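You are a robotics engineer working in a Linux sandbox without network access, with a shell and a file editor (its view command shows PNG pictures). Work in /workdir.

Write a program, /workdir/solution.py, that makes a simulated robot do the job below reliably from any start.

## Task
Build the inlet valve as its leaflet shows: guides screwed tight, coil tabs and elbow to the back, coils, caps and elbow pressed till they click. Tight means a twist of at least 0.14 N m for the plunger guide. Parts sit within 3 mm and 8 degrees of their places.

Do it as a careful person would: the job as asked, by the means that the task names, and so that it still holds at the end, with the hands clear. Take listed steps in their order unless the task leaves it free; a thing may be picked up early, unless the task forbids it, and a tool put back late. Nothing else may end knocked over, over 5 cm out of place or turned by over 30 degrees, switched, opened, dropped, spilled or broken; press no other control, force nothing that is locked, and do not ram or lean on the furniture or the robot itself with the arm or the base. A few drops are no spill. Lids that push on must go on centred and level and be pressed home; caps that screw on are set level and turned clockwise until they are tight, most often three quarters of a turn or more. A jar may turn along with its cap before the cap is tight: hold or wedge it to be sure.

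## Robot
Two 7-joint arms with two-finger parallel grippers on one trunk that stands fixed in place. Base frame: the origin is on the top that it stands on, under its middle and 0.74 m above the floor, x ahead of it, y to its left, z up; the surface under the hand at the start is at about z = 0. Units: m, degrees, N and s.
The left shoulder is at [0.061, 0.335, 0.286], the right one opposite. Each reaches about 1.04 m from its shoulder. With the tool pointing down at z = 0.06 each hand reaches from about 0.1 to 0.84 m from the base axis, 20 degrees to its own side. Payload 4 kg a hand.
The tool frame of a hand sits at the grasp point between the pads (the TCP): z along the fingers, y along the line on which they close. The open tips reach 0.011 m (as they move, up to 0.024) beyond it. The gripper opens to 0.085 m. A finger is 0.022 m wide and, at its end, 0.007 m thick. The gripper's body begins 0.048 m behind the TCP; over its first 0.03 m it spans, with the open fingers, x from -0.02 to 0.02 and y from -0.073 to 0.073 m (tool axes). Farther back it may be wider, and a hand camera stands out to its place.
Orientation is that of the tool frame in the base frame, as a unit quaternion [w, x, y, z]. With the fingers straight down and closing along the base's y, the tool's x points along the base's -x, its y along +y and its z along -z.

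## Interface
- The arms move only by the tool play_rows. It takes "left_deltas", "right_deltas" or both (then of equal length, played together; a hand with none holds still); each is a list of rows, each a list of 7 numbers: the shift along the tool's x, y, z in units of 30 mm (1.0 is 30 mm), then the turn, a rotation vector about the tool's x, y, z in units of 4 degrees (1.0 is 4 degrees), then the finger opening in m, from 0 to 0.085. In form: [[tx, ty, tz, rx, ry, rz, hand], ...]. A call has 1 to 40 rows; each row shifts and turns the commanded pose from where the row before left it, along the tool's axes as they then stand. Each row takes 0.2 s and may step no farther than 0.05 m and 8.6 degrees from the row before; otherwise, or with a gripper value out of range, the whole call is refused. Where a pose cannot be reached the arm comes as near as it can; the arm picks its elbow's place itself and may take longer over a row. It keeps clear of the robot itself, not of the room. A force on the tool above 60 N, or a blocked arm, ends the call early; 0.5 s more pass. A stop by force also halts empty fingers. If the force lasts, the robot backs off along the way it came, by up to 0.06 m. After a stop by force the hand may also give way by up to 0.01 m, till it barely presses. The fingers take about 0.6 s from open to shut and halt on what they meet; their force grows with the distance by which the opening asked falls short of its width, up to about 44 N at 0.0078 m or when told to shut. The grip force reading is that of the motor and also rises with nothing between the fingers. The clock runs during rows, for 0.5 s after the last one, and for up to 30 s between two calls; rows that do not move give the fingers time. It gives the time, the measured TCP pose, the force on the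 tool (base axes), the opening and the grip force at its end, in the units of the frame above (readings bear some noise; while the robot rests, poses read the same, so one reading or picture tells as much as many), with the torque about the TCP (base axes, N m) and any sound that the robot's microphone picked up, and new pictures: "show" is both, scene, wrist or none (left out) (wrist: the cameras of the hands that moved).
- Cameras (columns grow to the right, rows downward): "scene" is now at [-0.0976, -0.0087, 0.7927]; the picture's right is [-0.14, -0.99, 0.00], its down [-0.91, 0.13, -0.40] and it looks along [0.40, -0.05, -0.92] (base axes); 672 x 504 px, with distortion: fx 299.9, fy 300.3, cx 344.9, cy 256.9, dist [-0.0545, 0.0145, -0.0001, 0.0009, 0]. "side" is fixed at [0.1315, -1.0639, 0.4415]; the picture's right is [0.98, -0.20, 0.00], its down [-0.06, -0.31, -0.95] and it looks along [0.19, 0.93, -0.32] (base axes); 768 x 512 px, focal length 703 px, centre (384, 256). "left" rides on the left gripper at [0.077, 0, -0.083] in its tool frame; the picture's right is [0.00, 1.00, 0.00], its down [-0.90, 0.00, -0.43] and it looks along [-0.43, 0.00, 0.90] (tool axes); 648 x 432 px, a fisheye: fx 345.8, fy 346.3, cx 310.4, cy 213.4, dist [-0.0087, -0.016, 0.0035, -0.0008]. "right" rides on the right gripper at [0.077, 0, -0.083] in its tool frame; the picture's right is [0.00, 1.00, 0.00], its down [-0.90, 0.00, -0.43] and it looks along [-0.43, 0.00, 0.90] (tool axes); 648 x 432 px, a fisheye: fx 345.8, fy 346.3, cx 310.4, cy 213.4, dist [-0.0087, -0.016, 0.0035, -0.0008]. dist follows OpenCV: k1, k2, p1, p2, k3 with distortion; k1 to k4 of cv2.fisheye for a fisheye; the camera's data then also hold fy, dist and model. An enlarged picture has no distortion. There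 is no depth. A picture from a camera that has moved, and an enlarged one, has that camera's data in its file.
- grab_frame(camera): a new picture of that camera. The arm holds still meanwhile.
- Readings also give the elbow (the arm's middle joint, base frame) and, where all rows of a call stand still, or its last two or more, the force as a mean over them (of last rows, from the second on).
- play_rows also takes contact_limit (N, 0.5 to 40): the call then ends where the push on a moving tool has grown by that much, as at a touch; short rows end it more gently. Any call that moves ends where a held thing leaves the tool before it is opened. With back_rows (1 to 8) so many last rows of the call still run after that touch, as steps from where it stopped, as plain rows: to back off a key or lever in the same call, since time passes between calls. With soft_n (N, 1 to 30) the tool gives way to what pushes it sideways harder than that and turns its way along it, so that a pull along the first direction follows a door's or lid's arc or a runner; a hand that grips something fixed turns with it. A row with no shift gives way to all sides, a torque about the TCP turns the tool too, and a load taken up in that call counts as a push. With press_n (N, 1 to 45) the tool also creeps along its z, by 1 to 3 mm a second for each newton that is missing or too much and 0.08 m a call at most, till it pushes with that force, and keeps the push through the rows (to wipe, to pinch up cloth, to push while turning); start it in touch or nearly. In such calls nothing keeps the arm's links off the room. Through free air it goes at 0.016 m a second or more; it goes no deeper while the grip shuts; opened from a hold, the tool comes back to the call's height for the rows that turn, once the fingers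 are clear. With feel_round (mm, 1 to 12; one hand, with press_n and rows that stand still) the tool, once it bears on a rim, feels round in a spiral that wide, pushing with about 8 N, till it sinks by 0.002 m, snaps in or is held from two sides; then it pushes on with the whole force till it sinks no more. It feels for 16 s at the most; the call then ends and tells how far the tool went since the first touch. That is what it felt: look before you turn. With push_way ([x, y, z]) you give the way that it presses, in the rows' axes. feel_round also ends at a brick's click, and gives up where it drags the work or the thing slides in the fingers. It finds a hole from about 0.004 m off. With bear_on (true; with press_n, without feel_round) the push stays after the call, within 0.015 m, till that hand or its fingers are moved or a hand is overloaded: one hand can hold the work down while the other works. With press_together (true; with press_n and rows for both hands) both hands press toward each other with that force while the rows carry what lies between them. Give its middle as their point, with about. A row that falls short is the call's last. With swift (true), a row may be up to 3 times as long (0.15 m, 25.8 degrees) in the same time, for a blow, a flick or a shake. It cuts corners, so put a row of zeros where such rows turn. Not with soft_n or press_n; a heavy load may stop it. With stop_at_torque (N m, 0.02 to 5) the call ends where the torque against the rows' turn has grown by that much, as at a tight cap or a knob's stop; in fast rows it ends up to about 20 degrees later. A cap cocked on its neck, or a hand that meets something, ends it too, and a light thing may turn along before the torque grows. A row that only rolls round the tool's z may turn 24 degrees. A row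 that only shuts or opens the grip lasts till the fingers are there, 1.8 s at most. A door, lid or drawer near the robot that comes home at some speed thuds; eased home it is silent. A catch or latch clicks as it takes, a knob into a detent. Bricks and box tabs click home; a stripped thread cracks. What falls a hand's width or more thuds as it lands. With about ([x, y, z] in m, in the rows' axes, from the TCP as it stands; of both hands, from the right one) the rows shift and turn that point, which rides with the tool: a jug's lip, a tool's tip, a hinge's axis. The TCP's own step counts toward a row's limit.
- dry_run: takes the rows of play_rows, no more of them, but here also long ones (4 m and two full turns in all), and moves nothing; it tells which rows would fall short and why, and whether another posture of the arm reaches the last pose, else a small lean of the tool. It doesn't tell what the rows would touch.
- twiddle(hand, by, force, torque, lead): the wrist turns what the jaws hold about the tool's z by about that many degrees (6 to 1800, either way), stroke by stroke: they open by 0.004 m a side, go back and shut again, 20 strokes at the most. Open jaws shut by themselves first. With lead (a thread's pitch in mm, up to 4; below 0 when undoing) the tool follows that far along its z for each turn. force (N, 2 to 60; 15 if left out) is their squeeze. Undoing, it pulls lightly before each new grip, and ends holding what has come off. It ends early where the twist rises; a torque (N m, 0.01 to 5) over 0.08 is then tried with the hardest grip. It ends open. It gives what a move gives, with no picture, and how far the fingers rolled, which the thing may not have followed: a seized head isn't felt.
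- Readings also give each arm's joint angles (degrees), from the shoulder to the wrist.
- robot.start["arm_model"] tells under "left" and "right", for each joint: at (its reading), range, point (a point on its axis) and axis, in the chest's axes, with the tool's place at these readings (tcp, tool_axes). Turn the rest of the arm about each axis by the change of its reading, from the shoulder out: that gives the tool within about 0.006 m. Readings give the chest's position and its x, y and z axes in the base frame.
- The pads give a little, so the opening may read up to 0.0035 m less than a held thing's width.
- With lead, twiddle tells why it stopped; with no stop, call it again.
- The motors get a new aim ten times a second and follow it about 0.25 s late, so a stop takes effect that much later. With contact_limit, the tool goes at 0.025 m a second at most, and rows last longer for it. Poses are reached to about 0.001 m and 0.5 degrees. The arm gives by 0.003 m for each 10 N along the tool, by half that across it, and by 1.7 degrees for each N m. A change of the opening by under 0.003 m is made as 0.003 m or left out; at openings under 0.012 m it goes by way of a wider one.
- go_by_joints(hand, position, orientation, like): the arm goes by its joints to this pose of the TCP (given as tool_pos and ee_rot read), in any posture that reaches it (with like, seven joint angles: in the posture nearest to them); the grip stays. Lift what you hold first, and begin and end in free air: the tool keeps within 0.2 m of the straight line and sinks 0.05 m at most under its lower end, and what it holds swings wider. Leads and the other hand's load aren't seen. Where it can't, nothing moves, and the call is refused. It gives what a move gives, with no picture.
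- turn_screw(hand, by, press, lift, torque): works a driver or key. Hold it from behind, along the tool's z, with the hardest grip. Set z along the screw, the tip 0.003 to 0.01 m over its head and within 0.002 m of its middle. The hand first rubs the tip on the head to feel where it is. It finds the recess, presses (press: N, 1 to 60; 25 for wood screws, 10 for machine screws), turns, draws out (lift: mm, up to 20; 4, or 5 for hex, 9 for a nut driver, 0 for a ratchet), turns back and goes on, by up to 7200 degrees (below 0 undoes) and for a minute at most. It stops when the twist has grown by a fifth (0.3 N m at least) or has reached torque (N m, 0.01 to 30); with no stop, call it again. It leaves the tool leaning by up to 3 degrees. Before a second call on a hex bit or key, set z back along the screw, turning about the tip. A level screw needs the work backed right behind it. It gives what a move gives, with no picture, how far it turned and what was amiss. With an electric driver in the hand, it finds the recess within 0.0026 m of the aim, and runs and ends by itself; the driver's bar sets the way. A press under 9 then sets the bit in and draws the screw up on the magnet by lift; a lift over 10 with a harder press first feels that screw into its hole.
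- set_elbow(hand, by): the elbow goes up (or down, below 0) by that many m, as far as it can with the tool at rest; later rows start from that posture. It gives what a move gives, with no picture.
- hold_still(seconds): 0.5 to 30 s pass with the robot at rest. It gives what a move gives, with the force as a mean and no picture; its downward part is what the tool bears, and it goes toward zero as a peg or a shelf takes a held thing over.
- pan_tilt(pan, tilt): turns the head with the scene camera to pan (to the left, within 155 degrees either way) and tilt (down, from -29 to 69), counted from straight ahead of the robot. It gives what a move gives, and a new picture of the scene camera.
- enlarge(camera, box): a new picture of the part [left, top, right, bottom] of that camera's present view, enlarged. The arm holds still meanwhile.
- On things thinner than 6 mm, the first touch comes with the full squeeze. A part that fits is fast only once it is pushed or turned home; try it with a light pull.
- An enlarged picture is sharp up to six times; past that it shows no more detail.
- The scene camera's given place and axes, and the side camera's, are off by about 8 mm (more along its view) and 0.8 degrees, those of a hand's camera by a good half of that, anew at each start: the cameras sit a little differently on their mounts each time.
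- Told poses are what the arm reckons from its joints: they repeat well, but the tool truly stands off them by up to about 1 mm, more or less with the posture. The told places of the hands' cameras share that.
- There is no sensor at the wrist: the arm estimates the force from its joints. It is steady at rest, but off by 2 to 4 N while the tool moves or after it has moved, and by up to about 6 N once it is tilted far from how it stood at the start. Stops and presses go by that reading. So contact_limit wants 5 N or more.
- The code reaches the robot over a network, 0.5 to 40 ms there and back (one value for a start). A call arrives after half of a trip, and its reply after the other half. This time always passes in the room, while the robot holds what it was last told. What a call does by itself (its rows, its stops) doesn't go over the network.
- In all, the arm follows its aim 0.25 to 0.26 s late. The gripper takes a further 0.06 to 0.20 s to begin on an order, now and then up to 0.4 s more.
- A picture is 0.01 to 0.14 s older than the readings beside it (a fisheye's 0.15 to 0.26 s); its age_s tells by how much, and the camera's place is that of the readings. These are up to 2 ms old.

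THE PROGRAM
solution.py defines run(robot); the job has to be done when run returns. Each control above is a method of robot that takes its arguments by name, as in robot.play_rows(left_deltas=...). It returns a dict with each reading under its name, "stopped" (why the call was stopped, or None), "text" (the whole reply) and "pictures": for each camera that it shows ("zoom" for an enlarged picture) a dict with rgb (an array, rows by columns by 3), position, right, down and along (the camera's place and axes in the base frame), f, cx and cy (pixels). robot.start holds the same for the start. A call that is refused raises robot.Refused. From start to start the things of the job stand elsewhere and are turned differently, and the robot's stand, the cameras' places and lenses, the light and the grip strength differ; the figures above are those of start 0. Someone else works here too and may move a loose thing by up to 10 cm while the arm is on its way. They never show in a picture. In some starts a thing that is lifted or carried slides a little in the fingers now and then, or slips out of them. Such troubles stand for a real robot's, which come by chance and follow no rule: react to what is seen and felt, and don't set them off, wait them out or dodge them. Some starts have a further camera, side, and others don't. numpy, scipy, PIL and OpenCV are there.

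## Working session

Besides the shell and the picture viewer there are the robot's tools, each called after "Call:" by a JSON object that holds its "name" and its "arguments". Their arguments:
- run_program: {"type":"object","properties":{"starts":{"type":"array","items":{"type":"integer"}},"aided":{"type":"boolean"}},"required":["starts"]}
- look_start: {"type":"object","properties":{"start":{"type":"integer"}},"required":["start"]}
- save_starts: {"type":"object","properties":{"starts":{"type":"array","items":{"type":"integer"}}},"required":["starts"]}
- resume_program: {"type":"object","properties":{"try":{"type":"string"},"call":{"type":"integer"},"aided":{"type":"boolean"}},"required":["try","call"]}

Start 0 reads:
t: 0.0
left_tool_pos: [0.4513, 0.0874, 0.2591]
left_ee_rot: [0.001, 0.0, 1.0, 0.0]
left_ft_force: [0.0, 0.0, 0.0]
left_wrist_torque: [0.0, 0.01, 0.0]
left_width: 0.0853
left_grasp_force: 0.1
left_joint angles: [13.5, 25.6, -27.5, 85.8, 12.2, 71.5, 137.5]
left_elbow: [0.2352, 0.294, 0.6671]
right_tool_pos: [0.4518, -0.3024, 0.3339]
right_ee_rot: [0.001, 0.0, 1.0, 0.0]
right_ft_force: [-0.1, -0.1, 0.2]
right_wrist_torque: [-0.08, 0.0, 0.0]
right_width: 0.0853
right_grasp_force: 0.1
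right_joint angles: [-46.4, 33.3, -85.3, 87.1, 33.2, 89.7, 141.9]
right_elbow: [0.207, -0.501, 0.6411]
chest position: [-0.0001, 0.0001, 0.2858]
chest axes: [[1.0, 0.0004, 0.0], [-0.0004, 1.0, 0.0], [0.0, 0.0, 1.0]]
head pan, tilt: [-7.9, 66.5]
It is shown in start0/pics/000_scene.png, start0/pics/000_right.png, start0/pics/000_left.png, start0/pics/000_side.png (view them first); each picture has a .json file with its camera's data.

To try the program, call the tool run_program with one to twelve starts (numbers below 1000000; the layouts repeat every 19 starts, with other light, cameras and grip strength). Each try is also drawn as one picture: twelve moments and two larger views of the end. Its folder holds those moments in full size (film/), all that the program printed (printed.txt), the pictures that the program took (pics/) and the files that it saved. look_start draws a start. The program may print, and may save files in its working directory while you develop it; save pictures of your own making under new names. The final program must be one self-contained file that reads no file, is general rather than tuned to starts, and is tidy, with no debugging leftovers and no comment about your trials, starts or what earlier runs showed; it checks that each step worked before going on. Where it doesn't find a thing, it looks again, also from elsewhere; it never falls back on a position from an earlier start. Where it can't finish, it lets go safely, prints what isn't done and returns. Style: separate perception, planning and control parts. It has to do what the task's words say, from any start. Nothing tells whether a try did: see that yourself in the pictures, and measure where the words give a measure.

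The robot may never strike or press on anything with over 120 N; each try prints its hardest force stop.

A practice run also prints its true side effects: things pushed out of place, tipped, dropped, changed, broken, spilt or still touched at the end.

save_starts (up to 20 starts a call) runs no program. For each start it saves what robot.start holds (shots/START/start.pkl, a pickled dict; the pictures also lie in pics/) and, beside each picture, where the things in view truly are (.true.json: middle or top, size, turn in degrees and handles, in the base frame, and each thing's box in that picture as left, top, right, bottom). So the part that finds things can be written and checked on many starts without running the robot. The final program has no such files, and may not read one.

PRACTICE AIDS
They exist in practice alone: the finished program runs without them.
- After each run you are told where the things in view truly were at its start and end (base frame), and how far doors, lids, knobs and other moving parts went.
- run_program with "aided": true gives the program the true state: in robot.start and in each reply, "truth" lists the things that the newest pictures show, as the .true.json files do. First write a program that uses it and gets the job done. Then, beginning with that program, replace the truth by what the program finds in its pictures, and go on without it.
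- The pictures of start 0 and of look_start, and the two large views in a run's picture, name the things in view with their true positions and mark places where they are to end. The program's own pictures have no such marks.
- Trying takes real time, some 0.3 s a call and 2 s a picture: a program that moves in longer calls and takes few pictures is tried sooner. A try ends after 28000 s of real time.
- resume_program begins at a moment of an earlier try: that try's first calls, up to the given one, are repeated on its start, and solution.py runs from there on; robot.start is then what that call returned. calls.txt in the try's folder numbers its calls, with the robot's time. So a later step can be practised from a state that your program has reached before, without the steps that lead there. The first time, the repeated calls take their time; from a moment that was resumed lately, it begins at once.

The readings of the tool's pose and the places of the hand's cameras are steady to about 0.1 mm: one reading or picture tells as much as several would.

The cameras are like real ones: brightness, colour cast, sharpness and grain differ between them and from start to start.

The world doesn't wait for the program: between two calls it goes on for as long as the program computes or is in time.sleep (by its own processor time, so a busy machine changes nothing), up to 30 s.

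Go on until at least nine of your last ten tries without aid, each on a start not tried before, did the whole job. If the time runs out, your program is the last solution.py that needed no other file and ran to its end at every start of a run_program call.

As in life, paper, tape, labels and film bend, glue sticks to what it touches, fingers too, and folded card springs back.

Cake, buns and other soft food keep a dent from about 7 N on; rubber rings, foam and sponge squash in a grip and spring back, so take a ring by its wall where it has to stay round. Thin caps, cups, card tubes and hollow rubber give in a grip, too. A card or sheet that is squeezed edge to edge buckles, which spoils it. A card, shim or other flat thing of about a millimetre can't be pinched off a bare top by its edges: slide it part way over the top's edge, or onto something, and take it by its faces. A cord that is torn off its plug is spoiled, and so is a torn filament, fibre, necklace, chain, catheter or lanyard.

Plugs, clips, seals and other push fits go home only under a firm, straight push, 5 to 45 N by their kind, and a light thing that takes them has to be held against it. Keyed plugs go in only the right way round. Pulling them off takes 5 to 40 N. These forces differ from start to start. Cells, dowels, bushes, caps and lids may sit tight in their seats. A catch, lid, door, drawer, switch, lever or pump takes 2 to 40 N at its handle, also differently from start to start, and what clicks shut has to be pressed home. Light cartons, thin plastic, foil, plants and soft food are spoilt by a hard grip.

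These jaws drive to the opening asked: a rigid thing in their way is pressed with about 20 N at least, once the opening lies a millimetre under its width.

```bash
cd /workdir; ls -laR . | head -60; cat start0/pics/*.json; nproc; free -g; python3 -V
```

```text
.:
total 16
drwxr-xr-x  4 agent agent 4096 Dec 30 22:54 .
drwxr-xr-x 22 root  root  4096 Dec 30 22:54 ..
drwxr-xr-x  2 agent agent 4096 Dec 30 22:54 pics
drwxr-xr-x  3 agent agent 4096 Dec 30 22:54 start0

./pics:
total 8
drwxr-xr-x 2 agent agent 4096 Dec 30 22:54 .
drwxr-xr-x 4 agent agent 4096 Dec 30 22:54 ..

./start0:
total 12
drwxr-xr-x 3 agent agent 4096 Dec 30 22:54 .
drwxr-xr-x 4 agent agent 4096 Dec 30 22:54 ..
drwxr-xr-x 2 agent agent 4096 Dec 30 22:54 pics

./start0/pics:
total 1932
drwxr-xr-x 2 agent agent   4096 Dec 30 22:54 .
drwxr-xr-x 3 agent agent   4096 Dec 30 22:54 ..
-rw-r--r-- 1 agent agent    269 Jan  1  1970 000_left.json
-rw-r--r-- 1 agent agent 430453 Jan  1  1970 000_left.png
-rw-r--r-- 1 agent agent    268 Jan  1  1970 000_right.json
-rw-r--r-- 1 agent agent 398183 Jan  1  1970 000_right.png
-rw-r--r-- 1 agent agent    279 Jan  1  1970 000_scene.json
-rw-r--r-- 1 agent agent 525857 Jan  1  1970 000_scene.png
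-rw-r--r-- 1 agent agent    199 Jan  1  1970 000_side.json
-rw-r--r-- 1 agent agent 586749 Jan  1  1970 000_side.png
{"position": [0.3744, 0.0879, 0.3411], "right": [-0.0009, 1.0, -0.0003], "down": [0.9025, 0.001, 0.4307], "along": [0.4307, 0.0, -0.9025], "f": 345.8, "cx": 310.4, "cy": 213.4, "fy": 346.3, "dist": [-0.0087, -0.016, 0.0035, -0.0008], "model": "fisheye", "age_s": 0.227}{"position": [0.374, -0.3025, 0.4179], "right": [-0.0012, 1.0, 0.0], "down": [0.9023, 0.001, 0.4311], "along": [0.4311, 0.0006, -0.9023], "f": 345.8, "cx": 310.4, "cy": 213.4, "fy": 346.3, "dist": [-0.0087, -0.016, 0.0035, -0.0008], "model": "fisheye", "age_s": 0.235}{"position": [-0.0976, -0.0087, 0.7927], "right": [-0.1374, -0.9905, 0.0], "down": [-0.9082, 0.126, -0.3992], "along": [0.3954, -0.0549, -0.9169], "f": 299.9, "cx": 344.9, "cy": 256.9, "fy": 300.3, "dist": [-0.0545, 0.0145, -0.0001, 0.0009, 0], "model": "radial", "age_s": 0.035}{"position": [0.1315, -1.0639, 0.4415], "right": [0.9801, -0.1983, 0.0], "down": [-0.0635, -0.3137, -0.9474], "along": [0.1879, 0.9286, -0.3201], "f": 703.4, "cx": 384.0, "cy": 256.0, "age_s": 0.014}2
               total        used        free      shared  buff/cache   available
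Mem:               3           0           3           0           0           3
Swap:              0           0           0
Python 3.13.15
```

View /workdir/start0/pics/000_scene.png

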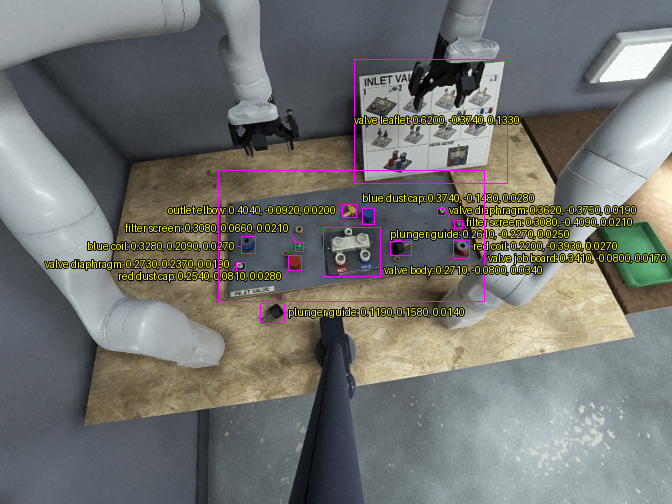

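View /workdir/start0/pics/000_right.png

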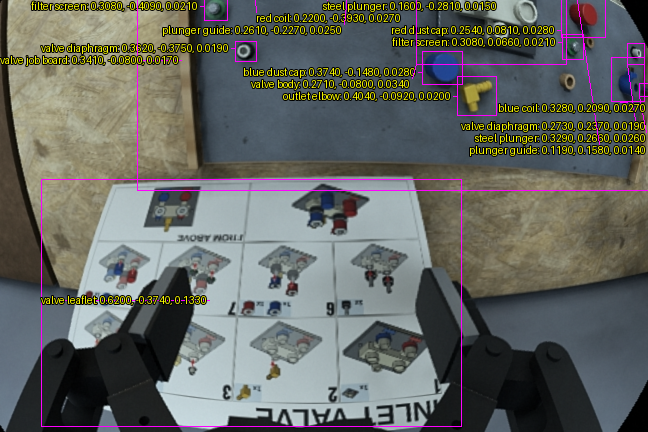

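View /workdir/start0/pics/000_left.png

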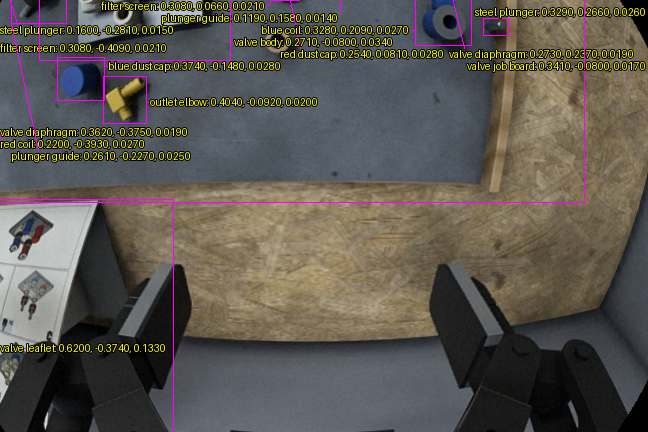

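View /workdir/start0/pics/000_side.png

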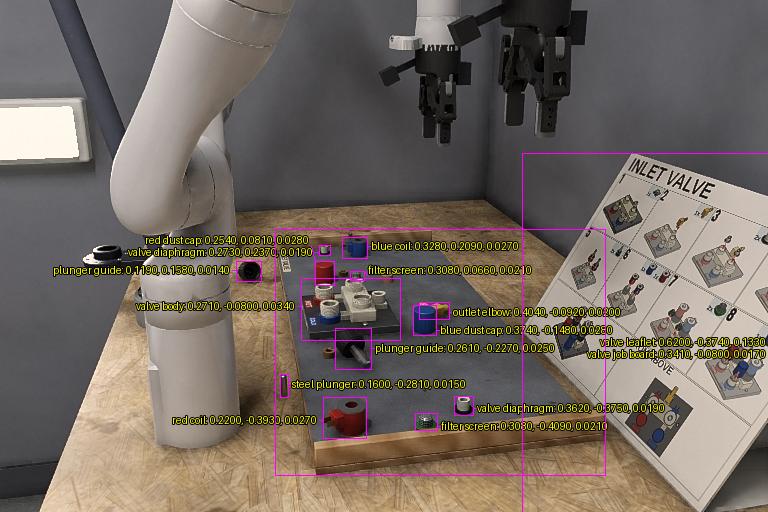

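Call:
{"name": "save_starts", "arguments": {"starts": [0,1,2,3,4,5,6,7,8,9,10,11,12,13,14,15,16,17,18]}}

```text
shots/0: start.pkl, pics/000_scene.true.json, pics/000_right.true.json, pics/000_left.true.json, pics/000_side.true.json
shots/1: start.pkl, pics/000_scene.true.json, pics/000_right.true.json, pics/000_left.true.json, pics/000_side.true.json
shots/2: start.pkl, pics/000_scene.true.json, pics/000_right.true.json, pics/000_left.true.json, pics/000_side.true.json
shots/3: start.pkl, pics/000_scene.true.json, pics/000_right.true.json, pics/000_left.true.json, pics/000_side.true.json
shots/4: start.pkl, pics/000_scene.true.json, pics/000_right.true.json, pics/000_left.true.json, pics/000_side.true.json
shots/5: start.pkl, pics/000_scene.true.json, pics/000_right.true.json, pics/000_left.true.json, pics/000_side.true.json
shots/6: start.pkl, pics/000_scene.true.json, pics/000_right.true.json, pics/000_left.true.json, pics/000_side.true.json
shots/7: start.pkl, pics/000_scene.true.json, pics/000_right.true.json, pics/000_left.true.json, pics/000_side.true.json
shots/8: start.pkl, pics/000_scene.true.json, pics/000_right.true.json, pics/000_left.true.json, pics/000_side.true.json
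shots/9: start.pkl, pics/000_scene.true.json, pics/000_right.true.json, pics/000_left.true.json, pics/000_side.true.json
shots/10: start.pkl, pics/000_scene.true.json, pics/000_right.true.json, pics/000_left.true.json, pics/000_side.true.json
shots/11: start.pkl, pics/000_scene.true.json, pics/000_right.true.json, pics/000_left.true.json, pics/000_side.true.json
shots/12: start.pkl, pics/000_scene.true.json, pics/000_right.true.json, pics/000_left.true.json, pics/000_side.true.json
shots/13: start.pkl, pics/000_scene.true.json, pics/000_right.true.json, pics/000_left.true.json, pics/000_side.true.json
shots/14: start.pkl, pics/000_scene.true.json, pics/000_right.true.json, pics/000_left.true.json, pics/000_side.true.json
shots/15: start.pkl, pics/000_scene.true.json, pics/000_right.true.json, pics/000_left.true.json, pics/000_side.true.json
shots/16: start.pkl, pics/000_scene.true.json, pics/000_right.true.json, pics/000_left.true.json, pics/000_side.true.json
shots/17: start.pkl, pics/000_scene.true.json, pics/000_right.true.json, pics/000_left.true.json, pics/000_side.true.json
shots/18: start.pkl, pics/000_scene.true.json, pics/000_right.true.json, pics/000_left.true.json, pics/000_side.true.json
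```

```bash
cd /workdir; ls shots shots/0 shots/0/pics; cat shots/0/pics/000_scene.true.json; python3 -c "
import pickle
d=pickle.load(open('shots/0/start.pkl','rb'))
for k,v in d.items():
    if k=='pictures':
        for c,p in v.items(): print(c,{a:(b if a!='rgb' else b.shape) for a,b in p.items()})
    else: print(k,v)
"; pip list 2>/dev/null
```

```text
shots:
0
1
10
11
12
13
14
15
16
17
18
2
3
4
5
6
7
8
9

shots/0:
pics
start.pkl

shots/0/pics:
000_left.json
000_left.png
000_left.true.json
000_right.json
000_right.png
000_right.true.json
000_scene.json
000_scene.png
000_scene.true.json
000_side.json
000_side.png
000_side.true.json
{"time_s": 0.0, "things": [{"name": "valve diaphragm", "centre": [0.273, 0.237, 0.019], "size": [0.022, 0.022, 0.015], "yaw": -95.0, "tilt": 0, "foot_top_z": [0.011, 0.026], "box": [236, 262, 245, 270]}, {"name": "steel plunger", "centre": [0.16, -0.281, 0.015], "size": [0.008, 0.008, 0.03], "yaw": 48.0, "tilt": 0, "foot_top_z": [0.0, 0.03]}, {"name": "filter screen", "centre": [0.308, 0.066, 0.021], "size": [0.025, 0.025, 0.02], "yaw": -56.0, "tilt": 0, "foot_top_z": [0.011, 0.031], "box": [295, 242, 303, 251]}, {"name": "valve diaphragm", "centre": [0.362, -0.375, 0.019], "size": [0.022, 0.022, 0.015], "yaw": 84.0, "tilt": 0, "foot_top_z": [0.011, 0.026], "box": [437, 208, 445, 215]}, {"name": "steel plunger", "centre": [0.329, 0.266, 0.026], "size": [0.008, 0.008, 0.03], "yaw": -127.0, "tilt": 0, "foot_top_z": [0.011, 0.041]}, {"name": "filter screen", "centre": [0.308, -0.409, 0.021], "size": [0.025, 0.025, 0.02], "yaw": -177.0, "tilt": 0, "foot_top_z": [0.011, 0.031], "box": [454, 220, 462, 228]}, {"name": "plunger guide", "centre": [0.119, 0.158, 0.014], "size": [0.036, 0.036, 0.058], "yaw": 165.0, "tilt": 106, "foot_top_z": [-0.016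, 0.043], "box": [260, 303, 284, 323]}, {"name": "red coil", "centre": [0.22, -0.393, 0.027], "size": [0.032, 0.047, 0.032], "yaw": 109.0, "tilt": 0, "foot_top_z": [0.011, 0.043], "box": [453, 240, 469, 258]}, {"name": "red dust cap", "centre": [0.254, 0.081, 0.028], "size": [0.033, 0.033, 0.033], "yaw": 127.0, "tilt": 0, "foot_top_z": [0.011, 0.044], "box": [288, 255, 301, 270]}, {"name": "plunger guide", "centre": [0.261, -0.227, 0.025], "size": [0.036, 0.036, 0.058], "yaw": -69.0, "tilt": 107, "foot_top_z": [0.0, 0.051], "box": [390, 241, 411, 255]}, {"name": "blue coil", "centre": [0.328, 0.209, 0.027], "size": [0.032, 0.047, 0.032], "yaw": 95.0, "tilt": 0, "foot_top_z": [0.011, 0.043], "box": [241, 236, 255, 253]}, {"name": "blue dust cap", "centre": [0.374, -0.148, 0.028], "size": [0.033, 0.033, 0.033], "yaw": -80.0, "tilt": 0, "foot_top_z": [0.011, 0.044], "box": [362, 208, 374, 224]}, {"name": "outlet elbow", "centre": [0.404, -0.092, 0.02], "size": [0.018, 0.041, 0.034], "yaw": 104.0, "tilt": 90, "foot_top_z": [0.011, 0.029], "box": [342, 204, 356, 217]}, {"name": "valve leaflet", "centre": [0.62, -0.374, 0.133], "size": [0.42, 0.193, 0.265], "yaw": -89.0, "tilt": 0, "foot_top_z": [0.0, 0.265], "box": [354, 59, 507, 183]}, {"name": "valve job board", "centre": [0.341, -0.08, 0.017], "size": [0.74, 0.32, 0.033], "yaw": -90.0, "tilt": 0, "foot_top_z": [0.0, 0.033], "box": [218, 170, 484, 301]}, {"name": "valve body", "centre": [0.271, -0.08, 0.034], "size": [0.144, 0.132, 0.046], "yaw": -90.0, "tilt": 0, "foot_top_z": [0.011, 0.057], "box": [323, 227, 380, 276]}]}stopped None
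text t: 0.0
left_tool_pos: [0.4513, 0.0874, 0.2591]
left_ee_rot: [0.001, 0.0, 1.0, 0.0]
left_ft_force: [0.0, 0.0, 0.0]
left_wrist_torque: [0.0, 0.01, 0.0]
left_width: 0.0853
left_grasp_force: 0.1
left_joint angles: [13.5, 25.6, -27.5, 85.8, 12.2, 71.5, 137.5]
left_elbow: [0.2352, 0.294, 0.6671]
right_tool_pos: [0.4518, -0.3024, 0.3339]
right_ee_rot: [0.001, 0.0, 1.0, 0.0]
right_ft_force: [-0.1, -0.1, 0.2]
right_wrist_torque: [-0.08, 0.0, 0.0]
right_width: 0.0853
right_grasp_force: 0.1
right_joint angles: [-46.4, 33.3, -85.3, 87.1, 33.2, 89.7, 141.9]
right_elbow: [0.207, -0.501, 0.6411]
chest position: [-0.0001, 0.0001, 0.2858]
chest axes: [[1.0, 0.0004, 0.0], [-0.0004, 1.0, 0.0], [0.0, 0.0, 1.0]]
head pan, tilt: [-7.9, 66.5]
t 0.0
left_tool_pos [0.4513, 0.0874, 0.2591]
left_ee_rot [0.001, 0.0, 1.0, 0.0]
left_ft_force [0.0, 0.0, 0.0]
left_wrist_torque [0.0, 0.01, 0.0]
left_width 0.0853
left_grasp_force 0.1
left_joint angles [13.5, 25.6, -27.5, 85.8, 12.2, 71.5, 137.5]
left_elbow [0.2352, 0.294, 0.6671]
right_tool_pos [0.4518, -0.3024, 0.3339]
right_ee_rot [0.001, 0.0, 1.0, 0.0]
right_ft_force [-0.1, -0.1, 0.2]
right_wrist_torque [-0.08, 0.0, 0.0]
right_width 0.0853
right_grasp_force 0.1
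right_joint angles [-46.4, 33.3, -85.3, 87.1, 33.2, 89.7, 141.9]
right_elbow [0.207, -0.501, 0.6411]
chest position [-0.0001, 0.0001, 0.2858]
chest axes [[1.0, 0.0004, 0.0], [-0.0004, 1.0, 0.0], [0.0, 0.0, 1.0]]
head pan, tilt [-7.9, 66.5]
scene {'position': array([-0.0976, -0.0087,  0.7927]), 'right': array([-0.1374, -0.9905,  0.    ]), 'down': array([-0.9082,  0.126 , -0.3992]), 'along': array([ 0.3954, -0.0549, -0.9169]), 'f': 299.9, 'cx': 344.9, 'cy': 256.9, 'fy': 300.3, 'dist': array([-0.0545,  0.0145, -0.0001,  0.0009,  0.    ]), 'model': 'radial', 'age_s': 0.035, 'rgb': (504, 672, 3)}
right {'position': array([ 0.374 , -0.3025,  0.4179]), 'right': array([-0.0012,  1.    ,  0.    ]), 'down': array([0.9023, 0.001 , 0.4311]), 'along': array([ 4.311e-01,  6.000e-04, -9.023e-01]), 'f': 345.8, 'cx': 310.4, 'cy': 213.4, 'fy': 346.3, 'dist': array([-0.0087, -0.016 ,  0.0035, -0.0008]), 'model': 'fisheye', 'age_s': 0.235, 'rgb': (432, 648, 3)}
left {'position': array([0.3744, 0.0879, 0.3411]), 'right': array([-9.e-04,  1.e+00, -3.e-04]), 'down': array([0.9025, 0.001 , 0.4307]), 'along': array([ 0.4307,  0.    , -0.9025]), 'f': 345.8, 'cx': 310.4, 'cy': 213.4, 'fy': 346.3, 'dist': array([-0.0087, -0.016 ,  0.0035, -0.0008]), 'model': 'fisheye', 'age_s': 0.227, 'rgb': (432, 648, 3)}
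side {'position': array([ 0.1315, -1.0639,  0.4415]), 'right': array([ 0.9801, -0.1983,  0.    ]), 'down': array([-0.0635, -0.3137, -0.9474]), 'along': array([ 0.1879,  0.9286, -0.3201]), 'f': 703.4, 'cx': 384.0, 'cy': 256.0, 'age_s': 0.014, 'rgb': (512, 768, 3)}
arm_model {'left': {'at': [13.48, 25.59, -27.53, 85.84, 12.16, 71.48, 137.47], 'range': [[-175.0, 175.0], [-126.0, 126.0], [-175.0, 175.0], [2.0, 145.0], [-175.0, 175.0], [-117.0, 117.0], [-175.0, 175.0]], 'point': [[0.06, 0.33, -0.1283], [0.0613, 0.3352, 0.0], [0.1511, 0.3203, 0.1898], [0.2355, 0.2942, 0.3808], [0.3773, 0.1556, 0.3161], [0.4512, 0.0875, 0.2826], [0.4512, 0.0873, 0.1151]], 'axis': [[0.0, 0.0, -1.0], [0.2331, 0.9725, 0.0], [0.42, -0.1006, 0.9019], [0.6121, 0.7652, -0.1996], [0.6987, -0.6415, -0.3165], [0.6764, 0.7366, 0.0002], [0.001, -0.0006, -1.0]], 'slides': [False, False, False, False, False, False, False], 'tcp': [0.4514, 0.0872, -0.0269], 'tool_axes': [[-1.0, 0.0006, -0.001], [0.0006, 1.0, -0.0006], [0.001, -0.0006, -1.0]]}, 'right': {'at': [-46.44, 33.26, -85.31, 87.15, 33.19, 89.74, 141.92], 'range': [[-175.0, 175.0], [-126.0, 126.0], [-175.0, 175.0], [2.0, 145.0], [-175.0, 175.0], [-117.0, 117.0], [-175.0, 175.0]], 'point': [[0.06, -0.33, -0.1283], [0.0561, -0.3337, 0.0], [0.131, -0.4217, 0.1759], [0.2072, -0.5011, 0.3553], [0.368, -0.3684, 0.3582], [0.4513, -0.3029, 0.3578], [0.4515, -0.3027, 0.1904]], 'axis': [[0.0, 0.0, 1.0], [0.7246, 0.6892, 0.0], [-0.378, 0.3974, -0.8362], [-0.5151, 0.6602, 0.5466], [-0.7872, -0.6167, 0.0032], [-0.6168, 0.7872, -0.0009], [-0.0015, 0.0, 1.0]], 'slides': [False, False, False, False, False, False, False], 'tcp': [0.4517, -0.3027, 0.0483], 'tool_axes': [[-1.0, 0.0, -0.0015], [0.0, 1.0, 0.0], [0.0015, 0.0, -1.0]]}}
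```

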